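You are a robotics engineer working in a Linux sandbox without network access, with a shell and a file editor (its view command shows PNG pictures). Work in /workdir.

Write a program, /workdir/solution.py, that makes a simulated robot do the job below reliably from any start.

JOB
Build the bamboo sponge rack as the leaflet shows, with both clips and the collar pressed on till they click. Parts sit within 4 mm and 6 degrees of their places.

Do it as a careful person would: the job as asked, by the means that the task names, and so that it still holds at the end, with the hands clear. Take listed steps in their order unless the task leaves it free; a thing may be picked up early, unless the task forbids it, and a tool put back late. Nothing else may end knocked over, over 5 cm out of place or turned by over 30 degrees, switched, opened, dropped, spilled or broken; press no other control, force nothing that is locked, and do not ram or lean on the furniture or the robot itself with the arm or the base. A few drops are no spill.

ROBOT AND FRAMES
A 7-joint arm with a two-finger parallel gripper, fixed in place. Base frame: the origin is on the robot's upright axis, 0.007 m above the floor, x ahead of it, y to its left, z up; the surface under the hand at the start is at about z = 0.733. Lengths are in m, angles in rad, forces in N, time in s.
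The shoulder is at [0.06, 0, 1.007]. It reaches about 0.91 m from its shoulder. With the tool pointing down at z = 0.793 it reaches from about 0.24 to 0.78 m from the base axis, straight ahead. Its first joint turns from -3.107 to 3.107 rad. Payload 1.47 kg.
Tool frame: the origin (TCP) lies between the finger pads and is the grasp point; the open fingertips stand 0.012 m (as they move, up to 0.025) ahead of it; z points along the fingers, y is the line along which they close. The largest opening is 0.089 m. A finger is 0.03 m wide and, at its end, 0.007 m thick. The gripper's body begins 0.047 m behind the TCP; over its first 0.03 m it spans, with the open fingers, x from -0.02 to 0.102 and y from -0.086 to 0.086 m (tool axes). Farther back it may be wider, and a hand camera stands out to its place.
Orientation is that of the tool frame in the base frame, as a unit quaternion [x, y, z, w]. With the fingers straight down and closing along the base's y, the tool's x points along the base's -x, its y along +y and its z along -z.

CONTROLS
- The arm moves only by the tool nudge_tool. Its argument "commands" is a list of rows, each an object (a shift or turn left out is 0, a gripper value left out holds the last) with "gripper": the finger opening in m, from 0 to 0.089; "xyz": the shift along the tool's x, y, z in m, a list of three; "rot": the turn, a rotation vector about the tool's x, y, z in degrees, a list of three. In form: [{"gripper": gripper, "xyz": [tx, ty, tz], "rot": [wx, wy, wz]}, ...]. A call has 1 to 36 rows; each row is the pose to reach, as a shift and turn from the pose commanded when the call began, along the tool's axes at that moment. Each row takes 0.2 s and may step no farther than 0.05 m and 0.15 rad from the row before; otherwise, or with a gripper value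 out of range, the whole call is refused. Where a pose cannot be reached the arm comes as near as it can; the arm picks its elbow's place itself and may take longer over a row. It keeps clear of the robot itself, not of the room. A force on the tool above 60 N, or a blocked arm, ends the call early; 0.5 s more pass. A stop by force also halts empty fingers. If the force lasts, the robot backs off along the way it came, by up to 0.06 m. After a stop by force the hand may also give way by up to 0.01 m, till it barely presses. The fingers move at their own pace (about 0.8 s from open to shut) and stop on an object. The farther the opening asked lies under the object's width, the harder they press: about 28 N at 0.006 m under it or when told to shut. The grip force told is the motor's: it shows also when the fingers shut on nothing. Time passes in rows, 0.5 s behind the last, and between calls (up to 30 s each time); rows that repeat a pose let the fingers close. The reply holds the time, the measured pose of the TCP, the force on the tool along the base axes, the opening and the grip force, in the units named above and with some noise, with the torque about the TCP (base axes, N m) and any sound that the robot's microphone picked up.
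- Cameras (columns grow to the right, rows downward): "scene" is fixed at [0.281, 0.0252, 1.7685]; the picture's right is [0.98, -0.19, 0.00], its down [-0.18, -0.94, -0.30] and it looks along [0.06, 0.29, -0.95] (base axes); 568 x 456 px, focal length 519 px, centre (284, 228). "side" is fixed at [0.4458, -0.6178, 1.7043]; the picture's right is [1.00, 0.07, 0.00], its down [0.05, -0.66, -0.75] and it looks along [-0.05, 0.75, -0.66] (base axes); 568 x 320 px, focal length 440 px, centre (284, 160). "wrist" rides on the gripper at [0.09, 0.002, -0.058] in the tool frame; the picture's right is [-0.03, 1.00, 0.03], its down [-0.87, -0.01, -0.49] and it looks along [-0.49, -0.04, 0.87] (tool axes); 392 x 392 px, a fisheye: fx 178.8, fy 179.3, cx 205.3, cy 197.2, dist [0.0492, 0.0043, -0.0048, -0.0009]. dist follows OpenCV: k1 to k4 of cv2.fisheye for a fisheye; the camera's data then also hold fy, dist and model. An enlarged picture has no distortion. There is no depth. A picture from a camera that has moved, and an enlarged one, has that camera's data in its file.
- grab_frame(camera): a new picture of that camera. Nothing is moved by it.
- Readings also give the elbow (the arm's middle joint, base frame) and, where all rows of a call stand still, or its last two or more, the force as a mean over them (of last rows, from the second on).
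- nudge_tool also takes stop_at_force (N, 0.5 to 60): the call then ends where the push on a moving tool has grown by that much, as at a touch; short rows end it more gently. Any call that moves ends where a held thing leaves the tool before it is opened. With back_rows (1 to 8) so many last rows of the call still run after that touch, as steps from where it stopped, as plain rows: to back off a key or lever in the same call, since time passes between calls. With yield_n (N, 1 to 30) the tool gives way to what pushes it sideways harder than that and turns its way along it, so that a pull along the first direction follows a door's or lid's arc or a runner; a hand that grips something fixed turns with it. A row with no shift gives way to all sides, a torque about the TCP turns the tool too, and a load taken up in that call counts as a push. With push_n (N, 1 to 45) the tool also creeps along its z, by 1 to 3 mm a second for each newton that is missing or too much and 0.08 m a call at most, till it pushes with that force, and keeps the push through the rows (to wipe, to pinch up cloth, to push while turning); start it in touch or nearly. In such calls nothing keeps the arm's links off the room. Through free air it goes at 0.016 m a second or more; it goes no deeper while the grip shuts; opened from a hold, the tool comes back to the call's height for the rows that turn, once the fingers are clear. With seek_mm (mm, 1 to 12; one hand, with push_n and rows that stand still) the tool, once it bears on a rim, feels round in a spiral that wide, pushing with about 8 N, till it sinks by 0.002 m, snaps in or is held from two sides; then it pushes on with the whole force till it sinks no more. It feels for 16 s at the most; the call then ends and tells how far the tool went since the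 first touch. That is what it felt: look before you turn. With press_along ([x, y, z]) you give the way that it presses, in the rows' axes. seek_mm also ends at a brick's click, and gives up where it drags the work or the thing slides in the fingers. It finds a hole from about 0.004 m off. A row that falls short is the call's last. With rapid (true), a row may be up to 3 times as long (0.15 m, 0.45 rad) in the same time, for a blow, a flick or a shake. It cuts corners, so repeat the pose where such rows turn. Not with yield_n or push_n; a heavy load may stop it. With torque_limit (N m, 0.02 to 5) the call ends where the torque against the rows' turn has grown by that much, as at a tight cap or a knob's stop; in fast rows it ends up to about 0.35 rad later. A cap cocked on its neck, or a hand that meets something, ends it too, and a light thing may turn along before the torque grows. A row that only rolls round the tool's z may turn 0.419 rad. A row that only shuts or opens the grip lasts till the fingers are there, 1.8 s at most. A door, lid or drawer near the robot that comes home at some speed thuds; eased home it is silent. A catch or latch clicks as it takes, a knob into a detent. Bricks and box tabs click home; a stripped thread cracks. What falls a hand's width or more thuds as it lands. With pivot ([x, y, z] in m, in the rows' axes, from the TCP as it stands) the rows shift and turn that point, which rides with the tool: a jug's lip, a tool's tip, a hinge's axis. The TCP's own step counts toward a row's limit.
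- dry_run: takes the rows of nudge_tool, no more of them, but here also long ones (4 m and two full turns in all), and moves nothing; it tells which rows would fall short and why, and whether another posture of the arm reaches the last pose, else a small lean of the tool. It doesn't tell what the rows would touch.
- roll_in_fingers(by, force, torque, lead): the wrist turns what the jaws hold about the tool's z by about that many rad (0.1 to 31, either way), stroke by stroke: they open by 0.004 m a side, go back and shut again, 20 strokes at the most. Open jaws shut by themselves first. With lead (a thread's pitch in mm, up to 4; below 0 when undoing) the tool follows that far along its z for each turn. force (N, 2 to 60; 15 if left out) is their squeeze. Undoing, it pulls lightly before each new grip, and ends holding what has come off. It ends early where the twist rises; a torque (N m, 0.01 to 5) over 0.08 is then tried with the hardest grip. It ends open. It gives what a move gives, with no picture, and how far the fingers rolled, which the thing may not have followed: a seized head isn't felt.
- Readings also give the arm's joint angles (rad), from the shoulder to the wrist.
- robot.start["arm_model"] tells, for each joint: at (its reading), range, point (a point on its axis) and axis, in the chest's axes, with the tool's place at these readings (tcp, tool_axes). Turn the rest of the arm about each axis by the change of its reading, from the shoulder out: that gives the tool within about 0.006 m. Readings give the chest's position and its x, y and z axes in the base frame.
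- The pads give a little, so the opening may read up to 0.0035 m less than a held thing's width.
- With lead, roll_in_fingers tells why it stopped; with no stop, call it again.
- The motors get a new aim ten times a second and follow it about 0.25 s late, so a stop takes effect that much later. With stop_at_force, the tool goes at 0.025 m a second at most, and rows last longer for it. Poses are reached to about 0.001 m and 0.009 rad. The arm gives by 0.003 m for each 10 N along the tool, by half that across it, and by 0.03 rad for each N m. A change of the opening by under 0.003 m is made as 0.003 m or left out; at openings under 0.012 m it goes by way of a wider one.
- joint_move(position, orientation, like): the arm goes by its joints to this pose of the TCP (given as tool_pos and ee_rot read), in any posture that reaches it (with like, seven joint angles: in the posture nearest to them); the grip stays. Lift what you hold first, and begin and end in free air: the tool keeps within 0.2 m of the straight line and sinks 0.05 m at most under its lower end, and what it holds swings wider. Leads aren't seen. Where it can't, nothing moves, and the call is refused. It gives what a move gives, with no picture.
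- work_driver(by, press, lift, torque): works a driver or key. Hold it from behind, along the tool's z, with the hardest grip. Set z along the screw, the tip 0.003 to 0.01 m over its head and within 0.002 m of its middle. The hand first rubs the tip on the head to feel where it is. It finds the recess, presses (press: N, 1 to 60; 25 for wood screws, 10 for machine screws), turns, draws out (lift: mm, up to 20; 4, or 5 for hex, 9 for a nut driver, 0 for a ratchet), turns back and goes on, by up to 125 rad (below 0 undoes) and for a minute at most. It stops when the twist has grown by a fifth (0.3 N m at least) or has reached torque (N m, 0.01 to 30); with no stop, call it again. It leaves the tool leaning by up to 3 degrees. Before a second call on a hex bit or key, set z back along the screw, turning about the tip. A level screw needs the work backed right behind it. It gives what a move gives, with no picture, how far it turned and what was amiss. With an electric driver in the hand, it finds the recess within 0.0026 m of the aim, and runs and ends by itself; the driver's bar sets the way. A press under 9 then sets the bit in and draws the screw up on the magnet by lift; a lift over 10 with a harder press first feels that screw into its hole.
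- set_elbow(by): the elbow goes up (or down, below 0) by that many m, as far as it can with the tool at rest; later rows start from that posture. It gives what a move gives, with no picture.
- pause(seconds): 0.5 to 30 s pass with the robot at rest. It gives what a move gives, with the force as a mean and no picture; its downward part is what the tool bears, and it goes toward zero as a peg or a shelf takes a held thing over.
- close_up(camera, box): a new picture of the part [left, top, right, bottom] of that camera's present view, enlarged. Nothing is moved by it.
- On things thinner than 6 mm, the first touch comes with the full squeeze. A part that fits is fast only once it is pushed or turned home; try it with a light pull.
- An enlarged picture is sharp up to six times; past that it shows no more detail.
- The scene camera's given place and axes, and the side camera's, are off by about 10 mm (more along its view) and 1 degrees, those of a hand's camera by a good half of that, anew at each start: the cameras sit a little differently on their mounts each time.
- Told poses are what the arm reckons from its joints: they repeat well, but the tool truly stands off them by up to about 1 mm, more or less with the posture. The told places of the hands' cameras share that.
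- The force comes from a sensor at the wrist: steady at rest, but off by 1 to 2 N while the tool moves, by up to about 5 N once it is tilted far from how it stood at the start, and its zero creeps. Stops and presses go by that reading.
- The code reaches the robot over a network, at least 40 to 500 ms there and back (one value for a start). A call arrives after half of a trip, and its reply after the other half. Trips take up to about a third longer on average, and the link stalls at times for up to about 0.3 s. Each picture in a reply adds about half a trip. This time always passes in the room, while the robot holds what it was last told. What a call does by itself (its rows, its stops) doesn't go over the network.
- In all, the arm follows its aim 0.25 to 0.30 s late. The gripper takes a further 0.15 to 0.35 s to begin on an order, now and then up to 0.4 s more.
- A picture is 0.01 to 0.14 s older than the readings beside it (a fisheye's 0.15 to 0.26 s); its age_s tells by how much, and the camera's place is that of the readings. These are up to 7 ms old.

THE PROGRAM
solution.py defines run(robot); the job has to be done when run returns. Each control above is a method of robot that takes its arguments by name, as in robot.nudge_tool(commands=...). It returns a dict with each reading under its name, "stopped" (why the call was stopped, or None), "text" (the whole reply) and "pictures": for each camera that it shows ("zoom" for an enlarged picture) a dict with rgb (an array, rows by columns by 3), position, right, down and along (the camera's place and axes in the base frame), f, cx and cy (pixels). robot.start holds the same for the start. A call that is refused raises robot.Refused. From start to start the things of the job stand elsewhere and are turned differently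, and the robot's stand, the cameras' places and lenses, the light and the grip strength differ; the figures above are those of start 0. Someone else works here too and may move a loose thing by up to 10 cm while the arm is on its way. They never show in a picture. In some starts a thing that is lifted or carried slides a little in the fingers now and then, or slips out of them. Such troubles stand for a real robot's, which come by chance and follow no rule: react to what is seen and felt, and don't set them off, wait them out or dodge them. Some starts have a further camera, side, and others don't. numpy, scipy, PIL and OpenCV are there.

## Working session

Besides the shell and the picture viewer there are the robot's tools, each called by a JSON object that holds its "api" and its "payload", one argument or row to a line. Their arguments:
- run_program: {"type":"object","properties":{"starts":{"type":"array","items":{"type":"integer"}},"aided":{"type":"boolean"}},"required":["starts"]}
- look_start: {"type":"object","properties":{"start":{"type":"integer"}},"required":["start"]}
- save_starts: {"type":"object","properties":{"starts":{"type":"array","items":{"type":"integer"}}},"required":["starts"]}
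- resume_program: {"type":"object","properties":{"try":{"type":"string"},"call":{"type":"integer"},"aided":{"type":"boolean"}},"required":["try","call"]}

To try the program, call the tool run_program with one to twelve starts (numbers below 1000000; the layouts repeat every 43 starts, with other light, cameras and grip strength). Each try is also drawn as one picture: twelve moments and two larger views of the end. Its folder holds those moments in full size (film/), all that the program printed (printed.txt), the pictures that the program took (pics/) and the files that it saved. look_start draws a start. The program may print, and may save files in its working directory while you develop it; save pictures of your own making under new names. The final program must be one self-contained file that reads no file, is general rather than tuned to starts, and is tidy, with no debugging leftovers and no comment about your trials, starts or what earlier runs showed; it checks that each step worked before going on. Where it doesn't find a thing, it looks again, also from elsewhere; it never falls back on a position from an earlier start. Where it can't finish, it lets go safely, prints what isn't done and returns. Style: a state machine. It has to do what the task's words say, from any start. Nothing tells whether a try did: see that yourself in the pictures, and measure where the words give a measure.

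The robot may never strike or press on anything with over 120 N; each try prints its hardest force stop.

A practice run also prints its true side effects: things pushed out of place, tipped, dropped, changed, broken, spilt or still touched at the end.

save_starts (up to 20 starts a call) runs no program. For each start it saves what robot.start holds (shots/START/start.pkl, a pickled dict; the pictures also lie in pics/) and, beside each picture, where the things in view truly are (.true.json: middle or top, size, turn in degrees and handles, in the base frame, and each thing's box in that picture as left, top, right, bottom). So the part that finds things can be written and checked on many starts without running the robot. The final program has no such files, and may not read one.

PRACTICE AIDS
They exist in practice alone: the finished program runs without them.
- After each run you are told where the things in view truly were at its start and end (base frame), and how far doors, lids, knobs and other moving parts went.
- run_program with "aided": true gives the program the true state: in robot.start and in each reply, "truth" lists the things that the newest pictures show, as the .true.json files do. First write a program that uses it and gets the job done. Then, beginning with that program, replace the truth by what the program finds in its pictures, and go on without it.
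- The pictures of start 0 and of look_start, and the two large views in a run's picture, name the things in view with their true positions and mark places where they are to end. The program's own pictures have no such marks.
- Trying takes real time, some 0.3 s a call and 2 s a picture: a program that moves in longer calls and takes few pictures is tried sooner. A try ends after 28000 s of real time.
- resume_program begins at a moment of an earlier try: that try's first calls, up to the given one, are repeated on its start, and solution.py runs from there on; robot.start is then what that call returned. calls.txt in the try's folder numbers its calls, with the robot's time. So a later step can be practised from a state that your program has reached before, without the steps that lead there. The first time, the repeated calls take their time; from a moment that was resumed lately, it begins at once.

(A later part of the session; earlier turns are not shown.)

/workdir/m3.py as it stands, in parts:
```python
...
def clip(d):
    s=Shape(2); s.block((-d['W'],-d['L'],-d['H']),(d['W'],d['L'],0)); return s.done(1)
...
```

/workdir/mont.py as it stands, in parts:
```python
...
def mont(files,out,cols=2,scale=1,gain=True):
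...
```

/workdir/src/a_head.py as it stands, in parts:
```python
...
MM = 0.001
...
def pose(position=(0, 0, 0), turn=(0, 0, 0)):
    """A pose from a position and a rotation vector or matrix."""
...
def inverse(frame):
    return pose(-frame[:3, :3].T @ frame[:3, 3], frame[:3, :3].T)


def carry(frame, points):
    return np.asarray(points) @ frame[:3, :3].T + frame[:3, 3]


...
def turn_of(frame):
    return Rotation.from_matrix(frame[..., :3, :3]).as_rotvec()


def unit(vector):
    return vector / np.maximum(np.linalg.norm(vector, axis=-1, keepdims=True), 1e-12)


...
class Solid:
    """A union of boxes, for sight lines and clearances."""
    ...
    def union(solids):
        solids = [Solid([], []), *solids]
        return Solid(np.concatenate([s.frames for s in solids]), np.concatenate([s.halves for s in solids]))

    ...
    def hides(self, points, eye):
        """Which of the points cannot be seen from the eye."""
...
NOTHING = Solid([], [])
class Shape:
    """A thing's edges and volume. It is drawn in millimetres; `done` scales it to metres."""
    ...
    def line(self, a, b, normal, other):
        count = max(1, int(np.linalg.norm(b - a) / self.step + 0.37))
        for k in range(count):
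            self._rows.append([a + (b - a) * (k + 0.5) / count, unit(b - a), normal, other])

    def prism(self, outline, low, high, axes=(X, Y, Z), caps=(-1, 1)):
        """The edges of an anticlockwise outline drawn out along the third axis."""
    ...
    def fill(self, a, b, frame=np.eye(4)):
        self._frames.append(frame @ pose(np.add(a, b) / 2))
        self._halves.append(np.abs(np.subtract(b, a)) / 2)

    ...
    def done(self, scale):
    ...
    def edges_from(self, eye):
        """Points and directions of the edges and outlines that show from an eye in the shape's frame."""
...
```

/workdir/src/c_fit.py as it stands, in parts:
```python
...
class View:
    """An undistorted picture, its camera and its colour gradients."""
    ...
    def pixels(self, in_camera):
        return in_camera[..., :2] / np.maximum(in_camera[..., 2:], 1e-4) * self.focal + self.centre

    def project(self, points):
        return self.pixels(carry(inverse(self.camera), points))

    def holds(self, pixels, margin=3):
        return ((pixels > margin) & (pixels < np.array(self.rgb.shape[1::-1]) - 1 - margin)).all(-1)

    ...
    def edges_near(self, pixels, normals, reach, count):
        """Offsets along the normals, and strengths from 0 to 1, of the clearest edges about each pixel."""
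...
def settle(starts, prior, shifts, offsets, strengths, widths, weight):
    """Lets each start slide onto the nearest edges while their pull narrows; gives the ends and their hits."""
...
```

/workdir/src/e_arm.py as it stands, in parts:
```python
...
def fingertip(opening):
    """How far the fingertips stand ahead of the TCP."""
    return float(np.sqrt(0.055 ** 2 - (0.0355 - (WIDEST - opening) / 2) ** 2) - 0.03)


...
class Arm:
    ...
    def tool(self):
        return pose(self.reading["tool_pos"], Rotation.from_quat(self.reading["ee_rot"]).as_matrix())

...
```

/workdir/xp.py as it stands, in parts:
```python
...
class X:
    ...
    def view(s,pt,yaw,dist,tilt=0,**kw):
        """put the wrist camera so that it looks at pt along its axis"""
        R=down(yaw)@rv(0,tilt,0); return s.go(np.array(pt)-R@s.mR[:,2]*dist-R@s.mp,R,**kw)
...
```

```bash
cd /workdir && cat src/e_arm.py src/f_find.py dev_collect.py
```

```text
# ---------------------------------------------------------------------------------------- the arm

WIDEST = 0.089
ROUGH_TABLE = 0.74


class Trouble(Exception):
    """A step did not work out; the job goes on from a fresh look."""


def fingertip(opening):
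    """How far the fingertips stand ahead of the TCP."""
    return float(np.sqrt(0.055 ** 2 - (0.0355 - (WIDEST - opening) / 2) ** 2) - 0.03)


def hand_solid(opening, mount):
    """The hand in the tool frame; with a mount, its camera too."""
    tip, pad = fingertip(opening) / MM, opening / 2 / MM
    boxes = [[(-22, -45, -77), (22, 45, -47)], [(-39, -53, -150), (39, 53, -77)],
             [(-66, -22, -145), (-39, 22, -90)], [(-47, -47, -290), (47, 47, -150)]]
    steps = [(0, 16, 7.2), (16, 38, 11.5), (38, 46, 20), (46, 56, 34), (56, tip + 100, max(42, 58 - pad))]
    for side, (near, far, thick) in itertools.product((-1, 1), steps):
        boxes.append([(-16, side * pad, tip - far), (16, side * (pad + thick), tip - near)])
    if mount is not None:
        lens = mount[:3, 3] / MM
        boxes += [[lens + (-13, -14, -38), lens + (27, 14, 12)], [(39, -8, -130), lens + (10, 8, -30)]]
    return Solid.of_corners(np.array(boxes) * MM)


def limb_solid(points):
    """Upper arm, forearm and wrist, from the points on the joints' axes."""
    frames, halves = [], []
    for a, b, radius in ((0, 3, 0.075), (3, 5, 0.065), (5, 6, 0.05)):
        way = points[b] - points[a]
        frames.append(pose(points[a] + way / 2, turn_onto(Z, way)))
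        halves.append((radius, radius, np.linalg.norm(way) / 2 + (0.05 if b < 6 else 0)))
    return Solid(frames, halves)


def pointing_down(yaw, lean=0.0):
    """The tool's axes with its x (the camera's side) at the yaw, leaning about its y."""
    return (pose(turn=yaw * Z) @ pose(turn=np.pi * X) @ pose(turn=lean * Y))[:3, :3]


class Arm:
    """Moves the robot and takes its pictures."""

    def __init__(self, robot):
        self.robot, self.reading = robot, robot.start
        self.kinematics = Kinematics(robot.start)
        self.aim = pose(robot.start["tool_pos"], self.kinematics.tool[:3, :3])
        self.frames = {name: robot.grab_frame(camera=name)["pictures"][name] for name in ("scene", "wrist")}
        self.mount = inverse(self.aim) @ camera_pose(self.frames["wrist"])
        self.errors = {"scene": np.eye(4), "wrist": np.eye(4)}    # each camera's true pose in its told one
        self.steady, self.clicked = True, False

    @property
    def joints(self):
        return np.array(self.reading["joint angles"])

    @property
    def opening(self):
        return float(np.clip(self.reading["grip_width"], 0, WIDEST))

    @property
    def force(self):
        return np.array(self.reading.get("mean force", self.reading["ft_force"]))

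    @property
    def tool(self):
        return pose(self.reading["tool_pos"], Rotation.from_quat(self.reading["ee_rot"]).as_matrix())

    def _note(self, reply, steady):
        self.reading, self.steady = reply, steady
        self.clicked |= "click" in reply["text"].lower()

    def glide(self, goal, pace=0.04, touch=None):
        """Moves straight to the goal, `pace` metres a row; tells whether it got there without a stop."""
        while True:
            step = inverse(self.aim) @ goal
            shift, turn = step[:3, 3], turn_of(step)
            count = 1 + int(max(np.linalg.norm(shift) / pace, np.linalg.norm(turn) / min(0.13, 8 * pace)))
            shares = np.minimum(np.arange(1, count + 3) / count, 1)[:36]
            rows = [{"xyz": (share * shift).tolist(), "rot": np.degrees(share * turn).tolist()} for share in shares]
            guard = {"stop_at_force": float(touch)} if touch else {}
            self._note(self.robot.nudge_tool(commands=rows, **guard), steady=True)
            share = shares[-1]
            if self.reading["stopped"]:
                share = carry(inverse(self.aim), self.tool[:3, 3]) @ shift / max(shift @ shift, 1e-9)
                self.steady = False
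            self.aim = self.aim @ pose(share * shift, np.clip(share, 0, 1) * turn)
            astray = distance(self.aim, self.tool) > 0.02 or "out of reach" in self.reading["text"]
            if astray:
                self.aim = self.tool
            if astray or self.reading["stopped"]:
                return False
            if share == 1:
                return True

    def move(self, goal, pace=0.04):
        if not self.glide(goal, pace):
            raise Trouble("the arm was held up")

    def swing(self, goal, joints):
        """Moves by the joints to a pose, in a given posture."""
        try:
            reply = self.robot.joint_move(position=goal[:3, 3].tolist(), like=joints.tolist(),
                                          orientation=Rotation.from_matrix(goal[:3, :3]).as_quat().tolist())
        except self.robot.Refused as refusal:
            if np.abs(joints - self.joints).max() < 0.4:
                raise Trouble(f"the arm cannot go there: {refusal}") from refusal
            halfway = (joints + self.joints) / 2
            self.swing(self.kinematics.forward(halfway[None])[0][0], halfway)
            self.swing(goal, joints)
            return
        self._note(reply, steady=False)
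        self.aim = goal
        if reply["stopped"] or distance(goal, self.tool) > 0.005:
            self.aim = self.tool
            raise Trouble("the arm was held up")

    def grip(self, opening):
        row = {"gripper": float(np.clip(opening, 0, WIDEST))}
        self._note(self.robot.nudge_tool(commands=[row] * 4), steady=True)

    def rest(self):
        self._note(self.robot.pause(seconds=0.5), steady=True)

    def body(self, joints):
        """The whole arm in a posture."""
        tools, _, points = self.kinematics.forward(joints[None])
        return Solid.union([limb_solid(points[0]), hand_solid(self.opening, self.mount).at(tools[0])])

    def look(self, name, points, margin=0.01):
        """A close-up of the points, or None if the camera does not have them in view."""
        data = self.frames[name]
        told = self.aim @ self.mount if name == "wrist" else camera_pose(data)
        local = carry(inverse(told @ self.errors[name]), points)
        depth = np.maximum(local[:, 2:], 0.02)
        low = np.clip(((local[:, :2] - margin) / depth).min(0), -1.1, 1.1)
        high = np.clip(((local[:, :2] + margin) / depth).max(0), -1.1, 1.1)
        corners = np.array(list(itertools.product(*zip(low, high))))
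        if data.get("model") == "fisheye":
            corners = cv2.fisheye.distortPoints(corners[None], np.eye(3), np.array(data["dist"], float))[0]
        pixels = corners * (data["f"], data.get("fy", data["f"])) + (data["cx"], data["cy"])
        box = np.clip(np.sort(pixels, axis=0)[1:3], 0, data["rgb"].shape[1::-1]).round().astype(int)
        if (box[1] - box[0]).min() < 12:
            return None
        if not self.steady:
            self.rest()
        picture = self.robot.close_up(camera=name, box=box.ravel().tolist())["pictures"]["zoom"]
        told = camera_pose(picture)
        if name == "scene":
            return View(picture, told @ self.errors[name], self.body(self.joints))
        view = View(picture, told @ self.errors[name])
        view.tool = told @ inverse(self.mount)
        view.blind = hand_solid(self.opening, None).at(view.tool)
        view.blind.halves = view.blind.halves + 0.4 * MM
        return view


# --------------------------------------------------------------------------------- finding things

class Chart:
    """A view's edges, sorted by direction, and its colours, laid out on a level plane about a cell."""

    def __init__(self, view, cell, half, border, grain):
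        self.view, self.cell, self.grain = view, cell, grain
        self.half, self.border = np.ceil(np.divide(half, grain)).astype(int), int(border / grain)
        reach = self.half + self.border
        xs, ys = [(np.arange(-2 * n, 2 * n + 2) - 0.5) * grain / 2 for n in reach]
        spots = carry(cell, np.stack([*np.meshgrid(xs, ys), np.zeros((len(ys), len(xs)))], -1))
        self.pixels = view.project(spots).astype(np.float32)
        du, dv = [cv2.remap(slope, self.pixels, None, cv2.INTER_LINEAR) for slope in view.slopes]
        rise = np.sqrt((du ** 2 + dv ** 2).sum(2))
        rise = np.maximum(rise - 0.8 * view.faint, 0) * (rise > 0.7 * cv2.dilate(rise, np.ones((3, 3))))
        gy, gx = [du * d[..., :1] + dv * d[..., 1:] for d in np.gradient(self.pixels, axis=(0, 1))]
        double = np.arctan2(2 * (gx * gy).sum(2), (gx ** 2 - gy ** 2).sum(2))
        self.edges = []
        for k in range(12):
            layer = rise / (rise + view.faint) * np.clip(4 * np.cos(double - k * np.pi / 6) - 2.5, 0, 1)
            layer = cv2.dilate(layer.astype(np.float32), np.ones((2, 2)))[1::2, 1::2]
            self.edges.append((100 * (layer - 0.5 * cv2.blur(layer, (7, 7)))).astype(np.int16))

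    def match(self, shape, tint, attitudes, count):
        """The best few (score, pose) of a shape whose origin lies in the cell, in any of the attitudes."""
        colour = (100 * cv2.remap(self.view.tinted(tint), self.pixels[::2, ::2], None, cv2.INTER_LINEAR)).astype(np.int16)
        eye = carry(inverse(self.cell), self.view.eye)
        columns, rows = 2 * self.half + 1
        best, which = np.full((rows, columns), -1, np.float32), np.zeros((rows, columns), int)

        def flat(points):
            return (eye[:2] + (points - eye)[:, :2] * eye[2] / (eye[2] - points[:, 2:])) / self.grain

        def mean_under(spots, layers):
            total = np.zeros((rows, columns), np.int16)
            spots = np.clip(np.round(spots).astype(int), -self.border, self.border) + self.border
            for (u, v), layer in zip(spots.tolist(), layers):
                total += layer[v:v + rows, u:u + columns]
            return total * np.float32(0.01 / len(spots))

        pick = np.random.default_rng(0).permutation
        body = shape.solid.cloud(0.01)
        body = 0.85 * body[pick(len(body))[:20]]
        for number, attitude in enumerate(attitudes):
            points, tangents = shape.edges_from(carry(inverse(attitude), eye))
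            some = pick(len(points))[:80]
            spots = flat(carry(attitude, points[some]))
            ways = flat(carry(attitude, points[some] + MM * tangents[some])) - spots
            bins = np.round(np.arctan2(ways[:, 0], -ways[:, 1]) * 12 / np.pi).astype(int) % 12
            score = mean_under(spots, [self.edges[k] for k in bins])
            score *= np.minimum(1, 0.1 + 1.3 * mean_under(flat(carry(attitude, body)), itertools.repeat(colour)))
            which[score > best] = number
            np.maximum(best, score, out=best)
        peaks = np.argwhere((best == cv2.dilate(best, np.ones((7, 7)))) & (best > 0.08))
        peaks = sorted(peaks.tolist(), key=lambda peak: -best[peak[0], peak[1]])[:count]
        return [(float(best[v, u]), self.cell @ shifted(attitudes[which[v, u]], [*((u, v) - self.half) * self.grain, 0]))
                for v, u in peaks]


def yawed(turn, degrees):
    return [pose(turn=np.radians(angle) * Z) @ pose(turn=turn) for angle in degrees]


def along_sight(view, frame):
    """Axes for shifts: two level ones, and the line of sight scaled to a rise of one."""
    sight = view.eye - frame[:3, 3]
    return np.array([X, Y, sight / sight[2]]).T


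def find_fixture(view, shape, tint, guess, half, degrees, heights, grain):
    """The best pose and fit of a large level thing within `half` metres of the guess."""
    radius = np.linalg.norm(shape.corners, axis=1).max()
    shifts = along_sight(view, guess)
    leads = []
    for height in heights:
        chart = Chart(view, shifted(guess, height * shifts[:, 2]), (half, half), 1.3 * radius, grain)
        leads += chart.match(shape, tint, yawed(0 * X, degrees), 2)
    fits = []
    for _, lead in sorted(leads, key=lambda lead: -lead[0])[:4]:
        spread = np.array([grain, grain, 0.015 * distance(view.camera, lead), 0.012, 0.012, 0.015])
        lead, _ = fit_pose(shape, lead, [view], spread, shifts=along_sight(view, lead), tries=60)
        fits.append(fit_pose(shape, lead, [view], spread * [0.5, 0.5, 0.5, 1, 1, 0.5], shifts=along_sight(view, lead)))
    return max(fits, key=lambda found: found[1].support, default=(guess, Fit(None, 0.0, 0, None, None)))


def levelled(frame):
    return pose(frame[:3, 3], np.arctan2(frame[1, 0], frame[0, 0]) * Z)


def calibrate(views, poses, drawn):
    """The rack's pose, the parts' scale and the wrist camera's error, from the base as fitted at a drawn scale."""
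    shape = base_shape().done(drawn)
    points = shape.points[::10]
    pixels = [view.project(carry(found, points)) for view, found in zip(views, poses)]
    guess = levelled(poses[0])

    def rack(values):
        return guess @ pose(values[:3], values[3] * Z)

    def in_camera(view, values):
        size = np.diag([1 + values[4]] * 3 + [1])
        return inverse(view.camera @ pose(values[5:8], values[8:11])) @ rack(values) @ size

    def misses(values):
        seen = [(view.pixels(carry(in_camera(view, values), points)) - at)[view.holds(at)].ravel()
                for view, at in zip(views, pixels)]
        return np.concatenate([*seen, values[5:8] / 0.004, values[8:11] / 0.008])

    solved = least_squares(misses, np.zeros(11), x_scale=0.01)
    values = solved.x
    return rack(values), drawn * (1 + values[4]), pose(values[5:8], values[8:11]), float(np.std(solved.fun))


class World:
    """The rack's base, what stands around it, and the parts."""

    def __init__(self, rack, scale):
        self.rack, self.scale = rack, scale
        self.base, self.board = base_shape().done(scale), board_shape().done(scale)
        self.table = rack[2, 3] - BOARD * scale * MM
        self.kinds = catalogue(scale)
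        self.parts = []
        self.ground = Solid.union([self.base.solid, self.board.solid]).at(rack)
        self.leaflet = NOTHING
        self._fixed_cloud = None

    def spot(self, x, y, z=0.0):
        """A point given in the rack's millimetres."""
        return carry(self.rack, np.array([x, y, z]) * self.scale * MM)

    def known(self, but=()):
        return [part for part in self.parts if part.pose is not None and part not in but]

    def solid(self, but=()):
        return Solid.union([self.ground, self.leaflet, *[part.solid for part in self.known(but)]])


import pickle,time
def park(arm, centre):
    K=arm.kinematics; way=centre-K.shoulder; az=np.arctan2(way[1],way[0])
    eye=camera_pose(arm.frames['scene'])[:3,3]
    pts=carry(pose(centre,az*Z),[(x,y,0) for x in np.linspace(-.22,.22,8) for y in np.linspace(-.52,.52,18)])
    goals=np.array([pose(K.shoulder+(r*np.cos(az+a),r*np.sin(az+a),0.02),pointing_down(az+a+s*QUARTER)) for a in np.radians([-85,-70,-55,-40,40,55,70,85]) for r in (.3,.4) for s in (-1,1)])
    q,room=K.solve(goals)
    hid=np.array([arm.body(j).hides(pts,eye).mean() for j in q])
    k=np.argmin(hid*20+np.abs(q-arm.joints).max(1)*.1+np.abs(q[:,0]-az)*.3+(room<.1)*100); print('park',hid.round(2)[::2],k)
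    arm.swing(goals[k],q[k])
def run(robot):
    np.set_printoptions(precision=3,suppress=True,linewidth=170)
    t0=time.time(); arm=Arm(robot); cam=camera_pose(arm.frames['scene']); D={}
    centre=cam[:3,3]+cam[:3,2]*(ROUGH_TABLE+.012-cam[2,3])/cam[2,2]
    park(arm,centre)
    v=View(robot.grab_frame(camera='scene')['pictures']['scene'],cam); sh=base_shape().done(.96); D['full']=v
    t=time.time(); B,f=find_fixture(v,sh,'dark',pose(centre),.35,range(0,360,3),(-.03,0,.03),.003); print('full',f.support,B[:3,3],centre,time.time()-t)
    B=levelled(B); v=arm.look('scene',carry(B,sh.corners),.03); D['scene_base']=v
    Bs,f=find_fixture(v,sh,'dark',B,.02,[*range(-4,5),*range(176,185)],(-.015,0,.015),.0015); print('zoom',f.support,Bs[:3,3]); D['Bs']=Bs
    B=levelled(shifted(Bs,along_sight(v,Bs)[:,2]*(ROUGH_TABLE+.012-Bs[2,3])))
    D['tiles']=[arm.look('scene',carry(B,[(x,y,0) for y in (-.08,.10)]),.15) for x in np.linspace(-.4,.32,6)]
    D['leaflet']=arm.look('scene',carry(B,[(x,y,z) for x in (-.26,.26) for y,z in((.18,0),(.46,.26))]),.01)
    yaw=turn_of(B)[2]; V=[];Ps=[]
    def view_from(pt,opts,dist):
        goals=[]
        for a,l in opts:
            T=pose(turn=pointing_down(yaw+np.radians(a),np.radians(l))); c=T@arm.mount
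            goals.append(shifted(T,pt-c[:3,3]-dist*c[:3,2]))
        q,room=arm.kinematics.solve(np.array(goals)); k=np.argmax(room>.1); print('  view',opts[k],room[k].round(2),end=' '); assert room[k]>.1
        arm.swing(goals[k],q[k])
    order=[(180,0),(135,30),(60,25),(0,0)]
    if arm.joints[6]>0: order=order[::-1]
    D['wrist']=[]
    for n,(a,l) in enumerate(order):
        view_from(carry(B,[0,0,.015]),[(a,l),(a,l+10),(a,l+20)],.30)
        v=arm.look('wrist',carry(B,sh.corners),.04 if n==0 else .015)
        t=time.time();T,f=find_fixture(v,sh,'dark',B,.06 if n==0 else .03,range(-4,5),(-.024,-.012,0,.012,.024) if n==0 else (-.008,0,.008),.002); print('wrist',round(f.support,2),T[:3,3],round(time.time()-t,1))
        B=levelled(T); V.append(v);Ps.append(T)
        for x in (-.09,.09):
            v=arm.look('wrist',carry(B,[(x+dx,y,.02) for dx in(-.06,.06) for y in (-.085,.085)]),.005)
            T2,f=fit_pose(sh,T,[v],[.0005,.0005,.001,.003,.003,.002],shifts=along_sight(v,T)); V.append(v);Ps.append(T2)
    rack,scale,err,rms=calibrate(V,Ps,.96); print('cal',rack[:3,3]*1e3,np.degrees(turn_of(rack))[2].round(2),round(scale*310,1),err[:3,3]*1e3,np.degrees(turn_of(err)),rms)
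    arm.errors['wrist']=err; D.update(cal=V,Ps=Ps,rack=rack,scale=scale,err=err,mount=arm.mount)
    D['fingers']=[]
    for g in (.05,.02):
        arm.grip(g); v=arm.look('wrist',carry(arm.aim,[(.016,s*(g/2+.012),z) for s in(-1,1) for z in(-.015,.025)]),.004); v.opening=arm.opening; D['fingers'].append(v)
    arm.grip(WIDEST)
    W=World(rack,scale); yaw=turn_of(rack)[2]; a0=order[-1][0]
    for x in (-310,0,290):
        view_from(W.spot(x,10),[(a0+da,l) for da in(0,30,-30,60,-60) for l in(25,15,35,5,45)],.34)
        D['wrist'].append([arm.look('wrist',[W.spot(x+dx,y) for dx in(-190,190) for y in (-200,220)],.0)]+[arm.look('wrist',[W.spot(x+sx*dx,10+sy*y) for dx in(-10,170) for y in (-10,190)],.0) for sx in(-1,1) for sy in(-1,1)])
    def pack(o):
        if isinstance(o,View): return dict(rgb=o.rgb,f=o.focal,cx=o.centre[0]+.5,cy=o.centre[1]+.5,camera=o.camera,blind=(o.blind.frames,o.blind.halves),tool=getattr(o,'tool',None),opening=getattr(o,'opening',None))
        if isinstance(o,list): return [pack(x) for x in o]
        return o
    pickle.dump({k:pack(o) for k,o in D.items()},open('data.pkl','wb')); print('total',time.time()-t0)
```

```bash
cd /workdir && cat tab.py mont.py meas.py; ls runs runs/*; ls shots/0 shots/0/pics; python3 tab.py 0 16
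```

```text
import pickle,json,numpy as np,sys
def truth(i):
    s=pickle.load(open(f'shots/{i}/start.pkl','rb'))
    T={}
    for c in s['pictures']:
        for t in json.load(open(f'shots/{i}/pics/000_{c}.true.json'))['things']:
            T[(t['name'],tuple(t.get('centre',t.get('top',[]))))]=t
    return s,list(T.values())
def base_of(T):
    B=[t for t in T if t['name']=='rack base']
    if B: return B[0]
    p=[t for t in T if t['name']=='end panel'][0]; k=p['size'][1]/.152
    a=np.radians(p['yaw']+180);R=np.array([[np.cos(a),-np.sin(a)],[np.sin(a),np.cos(a)]])
    c=np.array(p['centre'][:2])-R@np.array([.190,.0595])*k
    return dict(name='guess',centre=list(np.round([c[0],c[1],p['foot_top_z'][0]+.015],3).tolist()),yaw=(p['yaw']+360)%360-180,size=['guess',round(k,3)],foot_top_z=p['foot_top_z'])
if __name__=='__main__':
  for i in map(int,sys.argv[1:]):
    s,T=truth(i)
    b=base_of(T)
    a=np.radians(b['yaw']);R=np.array([[np.cos(a),np.sin(a)],[-np.sin(a),np.cos(a)]])
    print(i,len(s['pictures']),np.round(s['tool_pos'],2),np.round(s['ee_rot'],1),'cam',np.round(s['pictures']['scene']['position'],2),'base',b['centre'],b['yaw'],b['size'],'shoulder',np.round(R@(np.array([.06,0])-b['centre'][:2]),2))
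    o='   '
    for t in T:
        if t is b or t['name']=='rack parts board': continue
        if 'centre' not in t: print(t); continue
        p=np.round(1000*R@(np.array(t['centre'][:2])-b['centre'][:2])).astype(int)
        o+=f" {t['name'].split()[-1][:4] if 'holder' not in t['name'] else t['name'][:4]}({p[0]},{p[1]},z{round(1000*(t['foot_top_z'][0]-b['foot_top_z'][0]))}..{round(1000*(t['foot_top_z'][1]-b['foot_top_z'][0]))},{int((t['yaw']-b['yaw']+180)%360-180)}"+(f",T{t['tilt']}" if t['tilt'] and 'cloth' not in t['name'] else '')+")"
    print(o)
import sys, numpy as np
from PIL import Image
def mont(files,out,cols=2,scale=1,gain=True):
    ims=[Image.open(f).convert('RGB') if isinstance(f,str) else Image.fromarray(f) for f in files]
    ims=[i.resize((int(i.width*scale),int(i.height*scale)),Image.LANCZOS) for i in ims]
    w=max(i.width for i in ims);h=max(i.height for i in ims)
    M=Image.new('RGB',(w*cols,h*((len(ims)+cols-1)//cols)))
    for k,i in enumerate(ims):
        if gain:
            a=np.asarray(i).astype(float); a=(np.clip(a/np.percentile(a,99.5),0,1)**0.8*255).astype('uint8'); i=Image.fromarray(a)
        M.paste(i,(w*(k%cols),h*(k//cols)))
    M.save(out)
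if __name__=='__main__':
    mont(sys.argv[4:],sys.argv[1],int(sys.argv[2]),float(sys.argv[3]))
import pickle,time
exec(open('/workdir/src/a_head.py').read()); exec(open('/workdir/src/c_fit.py').read())
from mont import mont
np.set_printoptions(precision=2,suppress=True,linewidth=170)
def rounded(a,b,r,n=4):
    return [((a-r)*sx+r*np.cos(t),(b-r)*sy+r*np.sin(t)) for q,(sx,sy) in enumerate([(1,1),(-1,1),(-1,-1),(1,-1)]) for t in (q+np.arange(n+1)/n)*np.pi/2]
def base(d):
    s=Shape(4)
    s.prism(rounded(d['L'],d['W'],d['cr']),0,d['he'],caps=(1,)); s.fill((-d['L']+3,-d['W']+3,0),(d['L']-3,d['W']-3,min(d['h'],d['he'],d['hr'])))
    h,H,wi,wo,c,li,lo=[d[k] for k in 'h H wi wo c li lo'.split()]
    for x in (d['x0'],d['x1']):
        for g in (-1,1):
            s.prism([(g*x+wi,h),(g*x+wo,h),(g*x+wo,H),(g*x+wi+c,H),(g*x+wi,H-d['cz'])],-lo,lo,(g*X,Z,Y)); s.fill((x+g*wi,-lo,h),(x+g*wo,lo,H-c));s.fill((x+g*(wi+c),-lo,h),(x+g*wo,lo,H))
            s.prism([(li,h),(lo,h),(lo,H),(li+c,H),(li,H-d['cz'])],x-wi,x+wi,(g*Y,Z,X),caps=()); s.fill((x-wi,g*li,h),(x+wi,g*lo,H-c))
    for g in (-1,1):
        f=pose((d['rx'],g*d['ry'],0))
        s.lathe([(40,h),(d['ro'],h),(d['ro'],d['rh']),(d['ri']+d['rc'],d['rh']),(d['ri'],d['rh']-d['rc']),(d['ri'],d['hr']),(0,d['hr'])],f); s.fill_tube(d['ri'],d['ro'],h,d['rh']-1,f)
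    return s.done(1)
def draw(view,items,gain=True,k=2):
    im=cv2.resize(view.rgb,None,fx=k,fy=k,interpolation=cv2.INTER_CUBIC).astype(float); im=(np.clip(im/np.percentile(im,99),0,1)**.7*255).astype('uint8')
    for sh,T in items:
        p,t=sh.edges_from(carry(inverse(T),view.eye)); p=carry(T,p); p=p[~view.blind.hides(p,view.eye)]
        for u in view.project(p):
            u=np.round((u+.5)*k-1).astype(int)
            if (u>=0).all(): im[u[1]:u[1]+2,u[0]:u[0]+2]=(255,0,255)
    return im
def fit_dims(fn,d,free,placed,sig=1.,extra=None):
    """placed: list of (view, in_camera(values)); extra: spreads of pose values"""
    d=dict(d); v=np.zeros(len(extra)); d0=dict(d)
    for it,wmm in enumerate((1,.6,.4,.3,.25)):
        sh=fn(d); alt=[fn({**d,k:d[k]+1e-4}) for k in free]; out=[]
        for view,ic in placed:
            T=ic(v); eye=inverse(T)[:3,3]
            p,t=sh.edges_from(eye); loc=carry(T,p); px=view.pixels(loc); ok=view.holds(px)&~view.blind.hides(carry(view.camera,loc),view.eye)
            if ok.sum()<4: continue
            n=unit(view.pixels(carry(T,p+1e-4*t))-px)[:,::-1]*[1,-1]
            J=[((view.pixels(carry(ic(v+1e-3*e),p))-px)*n).sum(1)*1e3 for e in np.diag(extra)]
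            from scipy.spatial import cKDTree
            for a in alt:
                q=a.edges_from(eye)[0]; dd,ii=cKDTree(q).query(p); ok&=dd<1e-6
                J.append(((view.pixels(carry(T,q[ii]))-px)*n).sum(1)*1e4*sig)
            zoom=(view.focal/loc[:,2])[ok]
            o,s_=view.edges_near(px[ok],n[ok],int(3+2.5*wmm*MM*np.median(zoom)),4)
            out.append((np.array(J).T[ok],o,s_,zoom))
        J,o,s_,zoom=map(np.concatenate,zip(*out))
        prior=np.r_[-v/extra,[(d0[k]-d[k])/sig for k in free]]
        e,h,F=settle(np.zeros((1,J.shape[1])),prior,J,o,s_,[np.maximum(.7,wmm*MM*zoom)]*8,.5)
        v=v+e[0,:len(v)]*extra
        for k,x in zip(free,e[0,len(v):]): d[k]+=x*sig
    print('support',h.mean().round(2),{k:round(float(x),2) for k,x in d.items()})
    return d,v
runs:
001_start0
003_start0
005_start16
006_start16
007_start16
008_start16

runs/001_start0:
calls.txt
film
film.png
pics
printed.txt
solution.py

runs/003_start0:
calls.txt
film
film.png
pics
printed.txt
solution.py

runs/005_start16:
calls.txt
film
film.png
pics
pics.pkl
printed.txt
solution.py

runs/006_start16:
calls.txt
film
film.png
pics
pics.pkl
printed.txt
solution.py

runs/007_start16:
calls.txt
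film
film.png
pics
pics.pkl
printed.txt
solution.py

runs/008_start16:
calls.txt
data.pkl
film
film.png
pics
printed.txt
solution.py
shots/0:
pics
start.pkl

shots/0/pics:
000_scene.json
000_scene.png
000_scene.true.json
000_side.json
000_side.png
000_side.true.json
000_wrist.json
000_wrist.png
000_wrist.true.json
0 3 [0.14 0.4  1.09] [0. 1. 0. 0.] cam [0.28 0.03 1.77] base [0.396, 0.34, 0.76] -51.0 [0.302, 0.175, 0.031] shoulder [ 0.05 -0.48]
    pane(190,60,z0..136,-180) pane(238,59,z0..136,-180) slat(-190,8,z0..21,-90) slat(-231,8,z0..21,-90) slat(-251,80,z0..21,-90) slat(-421,-9,z-12..24,131,T6) rail(-332,6,z-1..18,-92) brus(309,107,z0..92,-64) scou(314,0,z0..41,-139) clip(121,-130,z0..15,-157) clip(51,-128,z0..15,-55) coll(248,-112,z0..17,-14)
16 3 [0.38 0.04 1.07] [ 0.  1. -0.  0.] cam [0.35 0.14 1.77] base [0.42, 0.428, 0.765] -47.0 ['guess', 0.974] shoulder [ 0.07 -0.56]
    pane(185,58,z0..133,-180) pane(233,59,z0..133,-180) slat(-163,-125,z0..21,1) slat(26,175,z-12..-3,177,T90) slat(-407,47,z-12..-3,102,T90) slat(-305,9,z0..21,-90) rail(-344,9,z-2..18,-90) brus(334,102,z0..90,178) scou(350,25,z0..40,-22) clip(62,-120,z0..15,-120) clip(193,-79,z0..15,29) coll(310,-95,z0..17,7)
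```

View /workdir/start0/pics/000_scene.png

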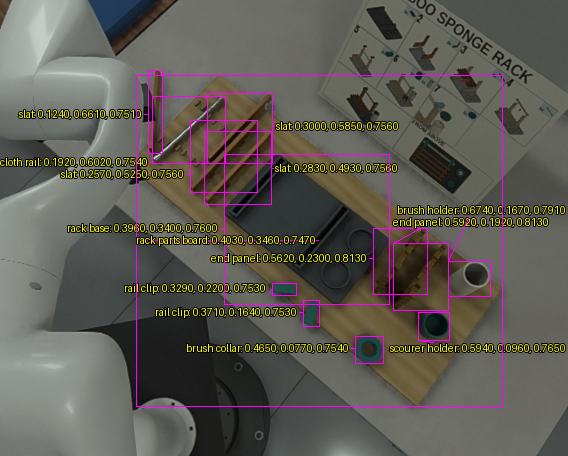

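View /workdir/start0/pics/000_side.png

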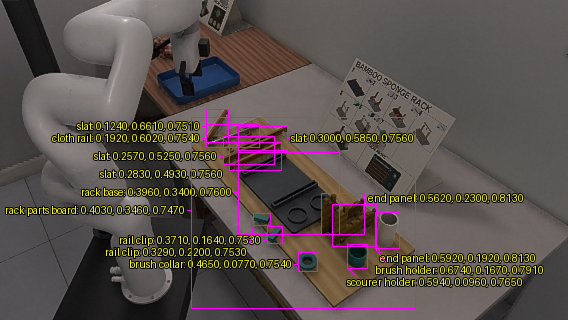

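```bash
cd /workdir && cat > off.py <<'EOF'
"""offline helpers: loads the current src and recorded data"""
import glob,pickle,time,sys,json
for _f in sorted(glob.glob('/workdir/src/*.py')): exec(compile(open(_f).read(),_f,'exec'))
from mont import mont
np.set_printoptions(precision=2,suppress=True,linewidth=170)
def unpack(o):
    if isinstance(o,dict) and 'rgb' in o and 'blind' in o:
        v=View(o,o['camera'],Solid(*o['blind'])); v.tool=o.get('tool'); v.opening=o.get('opening'); return v
    if isinstance(o,dict): return {k:unpack(x) for k,x in o.items()}
    if isinstance(o,list): return [unpack(x) for x in o]
    return o
def load(path): return unpack(pickle.load(open(path,'rb')))
def draw(view,items,k=2,screen=NOTHING,colours=[(255,0,255),(0,255,0),(255,255,0),(0,255,255)]):
    im=cv2.resize(view.rgb,None,fx=k,fy=k,interpolation=cv2.INTER_CUBIC).astype(float); im=(np.clip(im/np.percentile(im,99),0,1)**.7*255).astype('uint8')
    for n,(sh,T,*c) in enumerate(items):
        p,t=sh.edges_from(carry(np.linalg.inv(T),view.eye)); p=carry(T,p); p=p[carry(inverse(view.camera),p)[:,2]>.01]; p=p[~Solid.union([view.blind,screen]).hides(p,view.eye)]
        d=2 if k>=2 else 1
        for u in view.project(p):
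            u=np.round((u+.5)*k-d/2).astype(int)
            if (u>=0).all(): im[u[1]:u[1]+d,u[0]:u[0]+d]=colours[c[0] if c else 0]
    return im
EOF
cat > t1.py <<'EOF'
from off import *
D=load('runs/008_start16/data.pkl')
print(D['mount'][:3,3]*1e3,[ (v.opening,v.rgb.shape,v.focal) for v in D['fingers']])
mont([v.rgb for v in D['fingers']]+[D['cal'][0].rgb,D['leaflet'].rgb],'/tmp/a.png',2,1.3)
EOF
python3 t1.py
```

```text
[ 86.86   3.51 -59.66] [(0.05, (392, 392, 3), 368.4), (0.02, (392, 392, 3), 579.1)]
```

View /tmp/a.png

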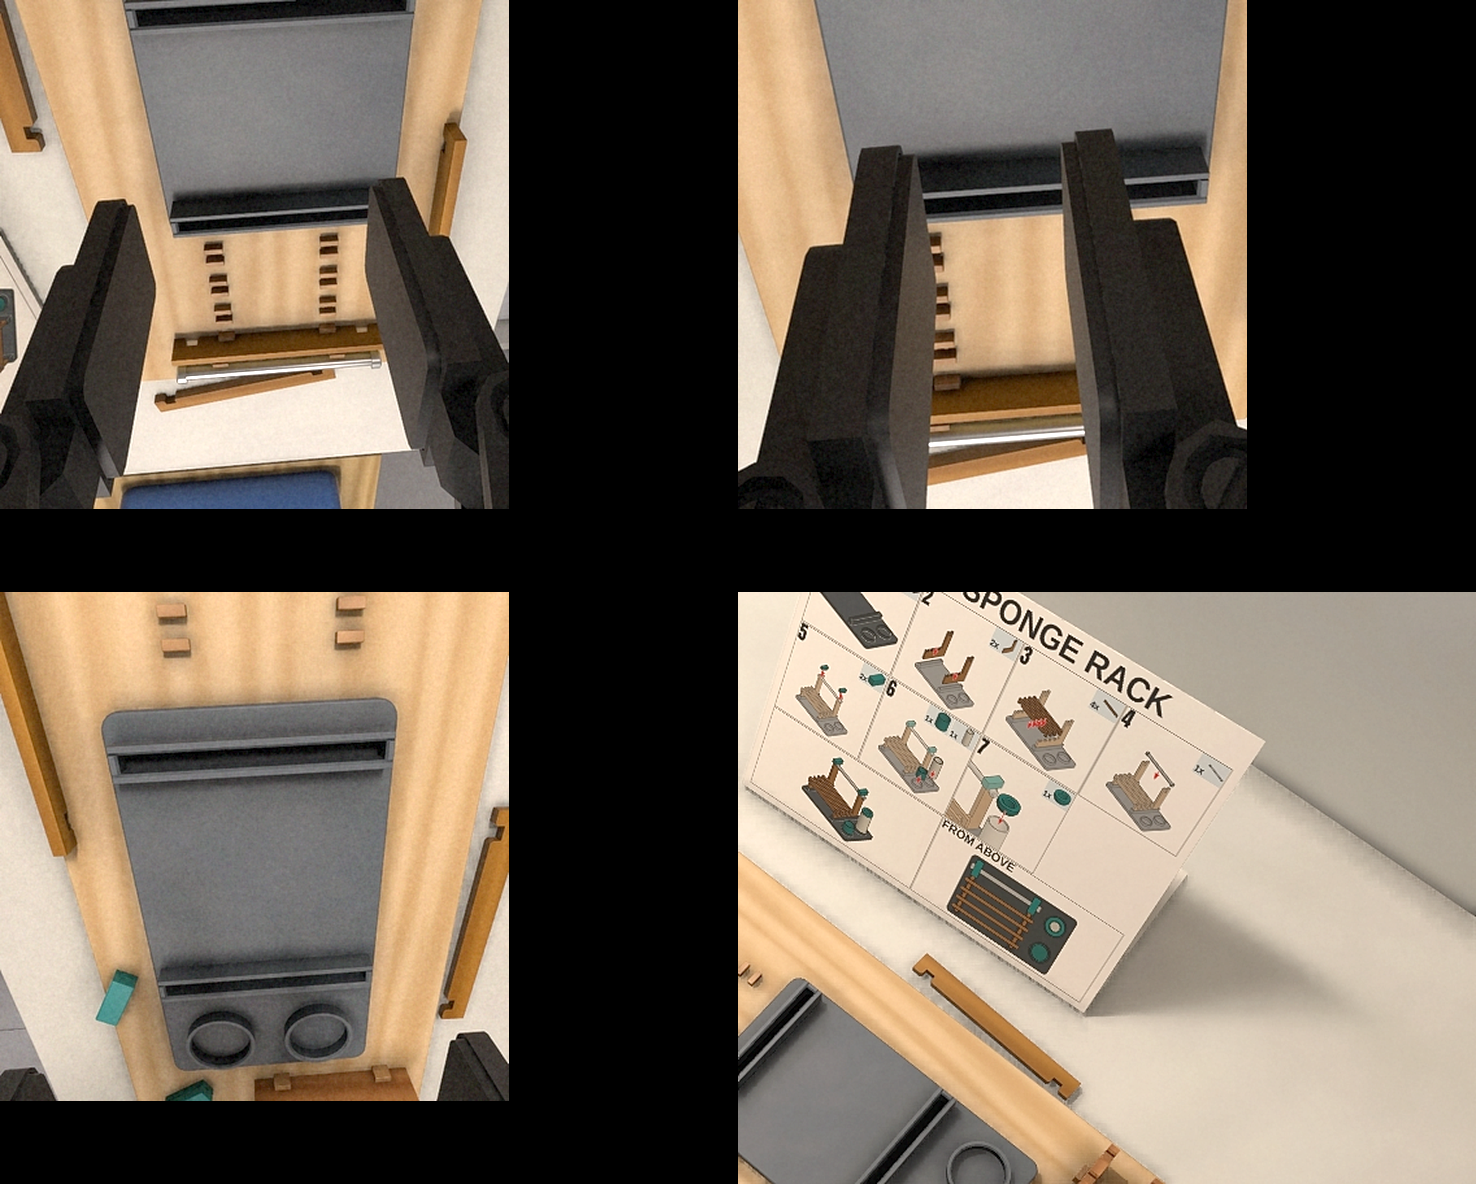

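```bash
cd /workdir && cat > t2.py <<'EOF'
from off import *
import meas
D=load('runs/008_start16/data.pkl')
def finger(w):
    def fn(d):
        s=Shape(1.5); tip=fingertip(w)/MM; p=w/2/MM+d['p']
        for g in (-1,1):
            s.prism([(p+d['a'],tip-d['l']),(p+d['c'],tip-d['l']),(p+d['c'],tip-d['s']),(p+d['b'],tip-d['s']),(p+d['b'],tip),(p+d['a'],tip)],-d['x'],d['x'],(g*Y,Z,X),caps=(1,))
            s.fill((-d['x'],g*(p+d['a']),tip-d['l']),(d['x'],g*(p+d['b']),tip)); s.fill((-d['x'],g*(p+d['a']),tip-d['l']-20),(d['x'],g*(p+d['c']),tip-d['s']))
            s.fill((-d['px'],g*p,tip-d['l']),(d['px'],g*(p+d['a']),tip-d['pt']))
            s.line(np.array([-d['px']+2,g*p,tip-d['pt']]),np.array([d['px']-2,g*p,tip-d['pt']]),-g*Y,Z)
            s.line(np.array([-d['px'],g*p,tip-d['pt']-2]),np.array([-d['px'],g*p,tip-33]),-g*Y,-X)
        return s.done(1)
    return fn
d=dict(p=0,a=2,b=7.1,c=11.3,s=16,l=38,x=16,px=15,pt=0.5)
err=pose(np.array([.1,-2.8,5.3])*MM,np.radians([-.53,.44,-.27]))
ims=[]
for v in D['fingers']:
    v.camera=v.tool@D['mount']@err; v.blind=NOTHING
    ims.append(draw(v,[(finger(v.opening)(d),v.tool)],2.5))
mont(ims,'/tmp/a.png',2,1,False)
EOF
python3 t2.py
```

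```text
(no output)
```

View /tmp/a.png

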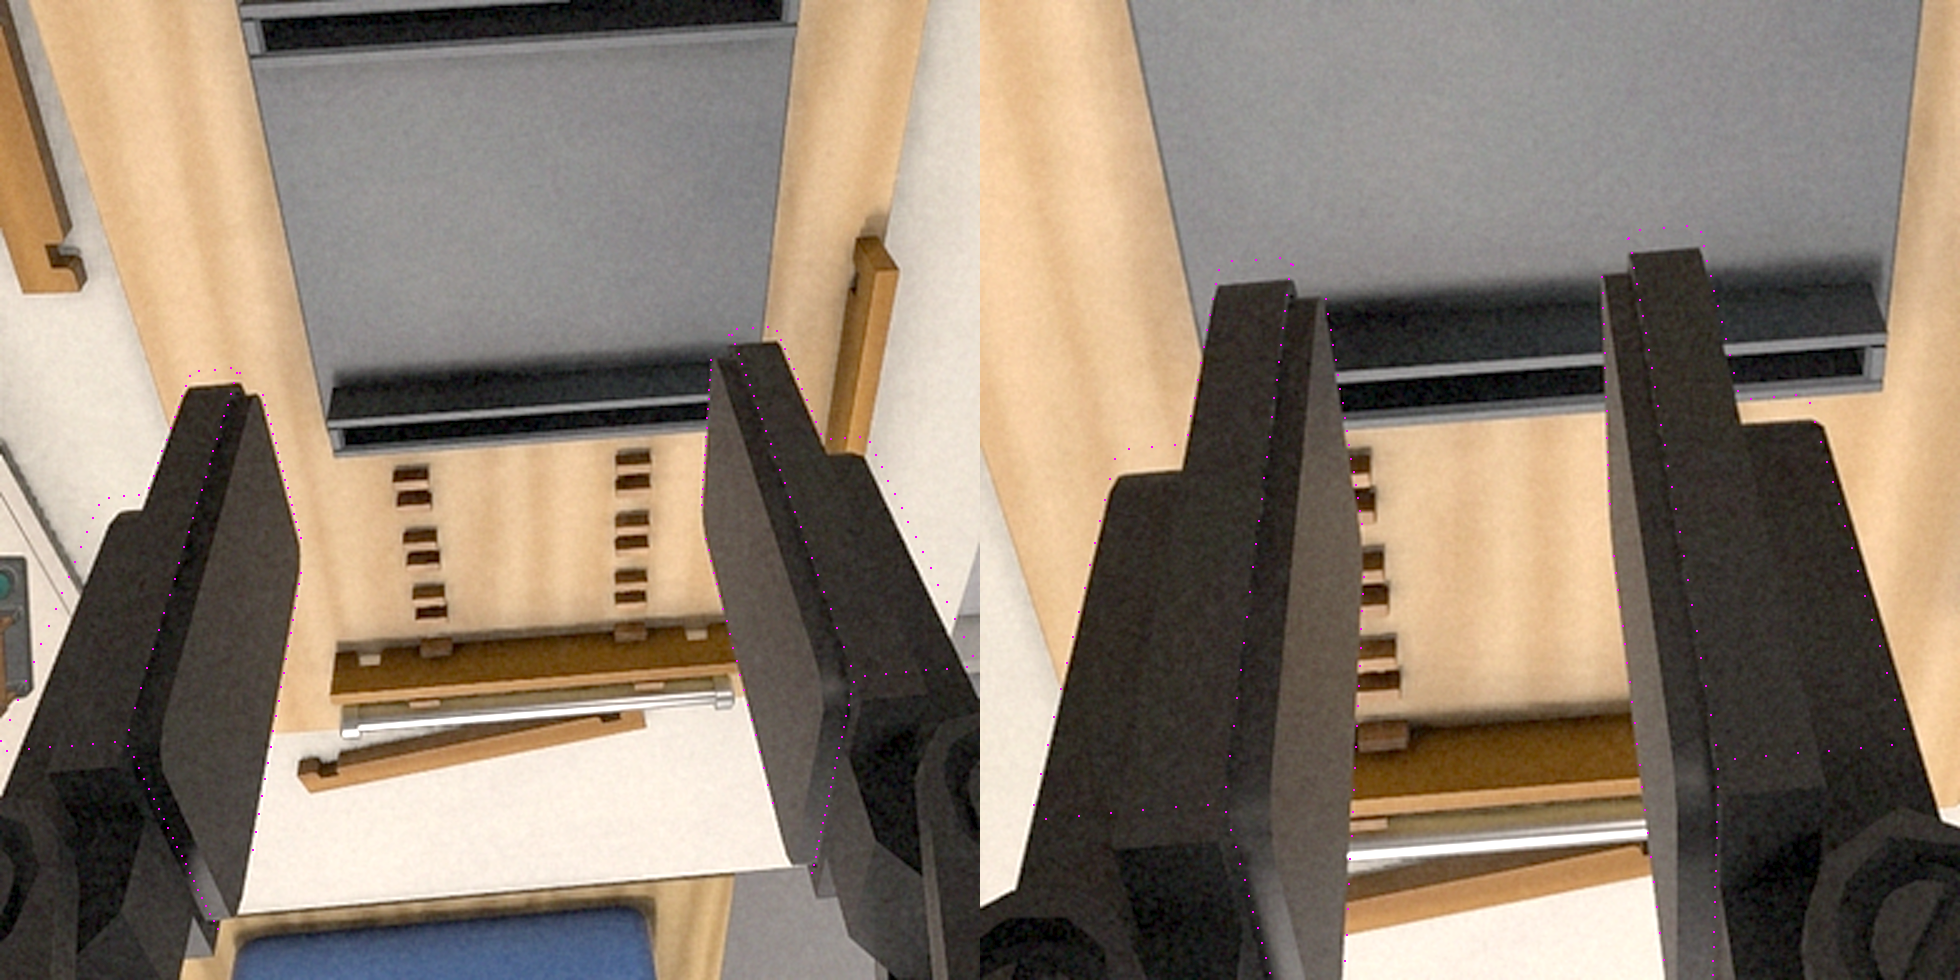

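```bash
cd /workdir && cat >> t2.py <<'EOF'
print('err from run',D['err'][:3,3]*1e3,np.degrees(turn_of(D['err'])))
d.update(x=15,px=14,pt=.5,l=36)
placed=[(v,(lambda v:lambda x: inverse(D['mount']@err@pose(x[:3],x[3:])))(v)) for v in D['fingers']]
def fit2(d,free,extra):
    from scipy.spatial import cKDTree
    d=dict(d); v=np.zeros(6); d0=dict(d); sig=1.
    for it,wmm in enumerate((.8,.5,.3,.2,.15,.15)):
        out=[]
        for view,ic in placed:
            fn=finger(view.opening); sh=fn(d); alt=[fn({**d,k:d[k]+1e-4}) for k in free]
            T=ic(v); eye=inverse(T)[:3,3]
            p,t=sh.edges_from(eye); loc=carry(T,p); px=view.pixels(loc); ok=view.holds(px)
            n=unit(view.pixels(carry(T,p+1e-4*t))-px)[:,::-1]*[1,-1]
            J=[((view.pixels(carry(ic(v+1e-3*e),p))-px)*n).sum(1)*1e3 for e in np.diag(extra)]
            for a in alt:
                q=a.edges_from(eye)[0]; dd,ii=cKDTree(q).query(p); ok&=dd<1e-6
                J.append(((view.pixels(carry(T,q[ii]))-px)*n).sum(1)*1e4*sig)
            zoom=(view.focal/loc[:,2])[ok]
            o,s_=view.edges_near(px[ok],n[ok],int(3+2.5*wmm*MM*np.median(zoom)),4)
            out.append((np.array(J).T[ok],o,s_,zoom))
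        J,o,s_,zoom=map(np.concatenate,zip(*out))
        prior=np.r_[-v/extra,[(d0[k]-d[k])/sig for k in free]]
        e,h,F=settle(np.zeros((1,J.shape[1])),prior,J,o,s_,[np.maximum(.7,wmm*MM*zoom)]*8,.5)
        v=v+e[0,:len(v)]*extra
        for k,x in zip(free,e[0,len(v):]): d[k]+=x*sig
    print('support',h.mean().round(2),{k:round(float(x),2) for k,x in d.items()},np.sqrt(np.diag(np.linalg.inv(F[0]))))
    return d,v
for free in ('a b c s px pt l'.split(),'a b c s px pt l x p'.split()):
    d2,x=fit2(d,free,np.array([.002]*3+[.003]*3)); e2=err@pose(x[:3],x[3:]); print(e2[:3,3]*1e3,np.degrees(turn_of(e2)))
ims=[]
for v in D['fingers']:
    v.camera=v.tool@D['mount']@e2; v.blind=NOTHING
    ims.append(draw(v,[(finger(v.opening)(d2),v.tool)],2.5))
mont(ims,'/tmp/a.png',2,1,False)
EOF
python3 t2.py
```

```text
err from run [-0.02 -2.73 -2.94] [-0.48  0.51 -0.43]
support 0.55 {'p': 0.0, 'a': 2.17, 'b': 7.2, 'c': 11.01, 's': 15.8, 'l': 34.18, 'x': 15.0, 'px': 14.81, 'pt': -0.27} [0.07 0.12 0.15 0.8  0.39 0.35 0.05 0.07 0.08 0.16 0.23 0.25 0.16]
[ 0.59 -3.34  6.56] [-0.52  0.22 -0.23]
support 0.54 {'p': -0.02, 'a': 2.19, 'b': 7.21, 'c': 11.0, 's': 15.8, 'l': 34.19, 'x': 15.36, 'px': 14.4, 'pt': -0.23} [0.07 0.32 0.22 0.8  0.41 0.36 0.07 0.09 0.09 0.16 0.69 0.3  0.16 0.68 0.05]
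[ 0.56 -3.63  6.41] [-0.51  0.23 -0.23]
```

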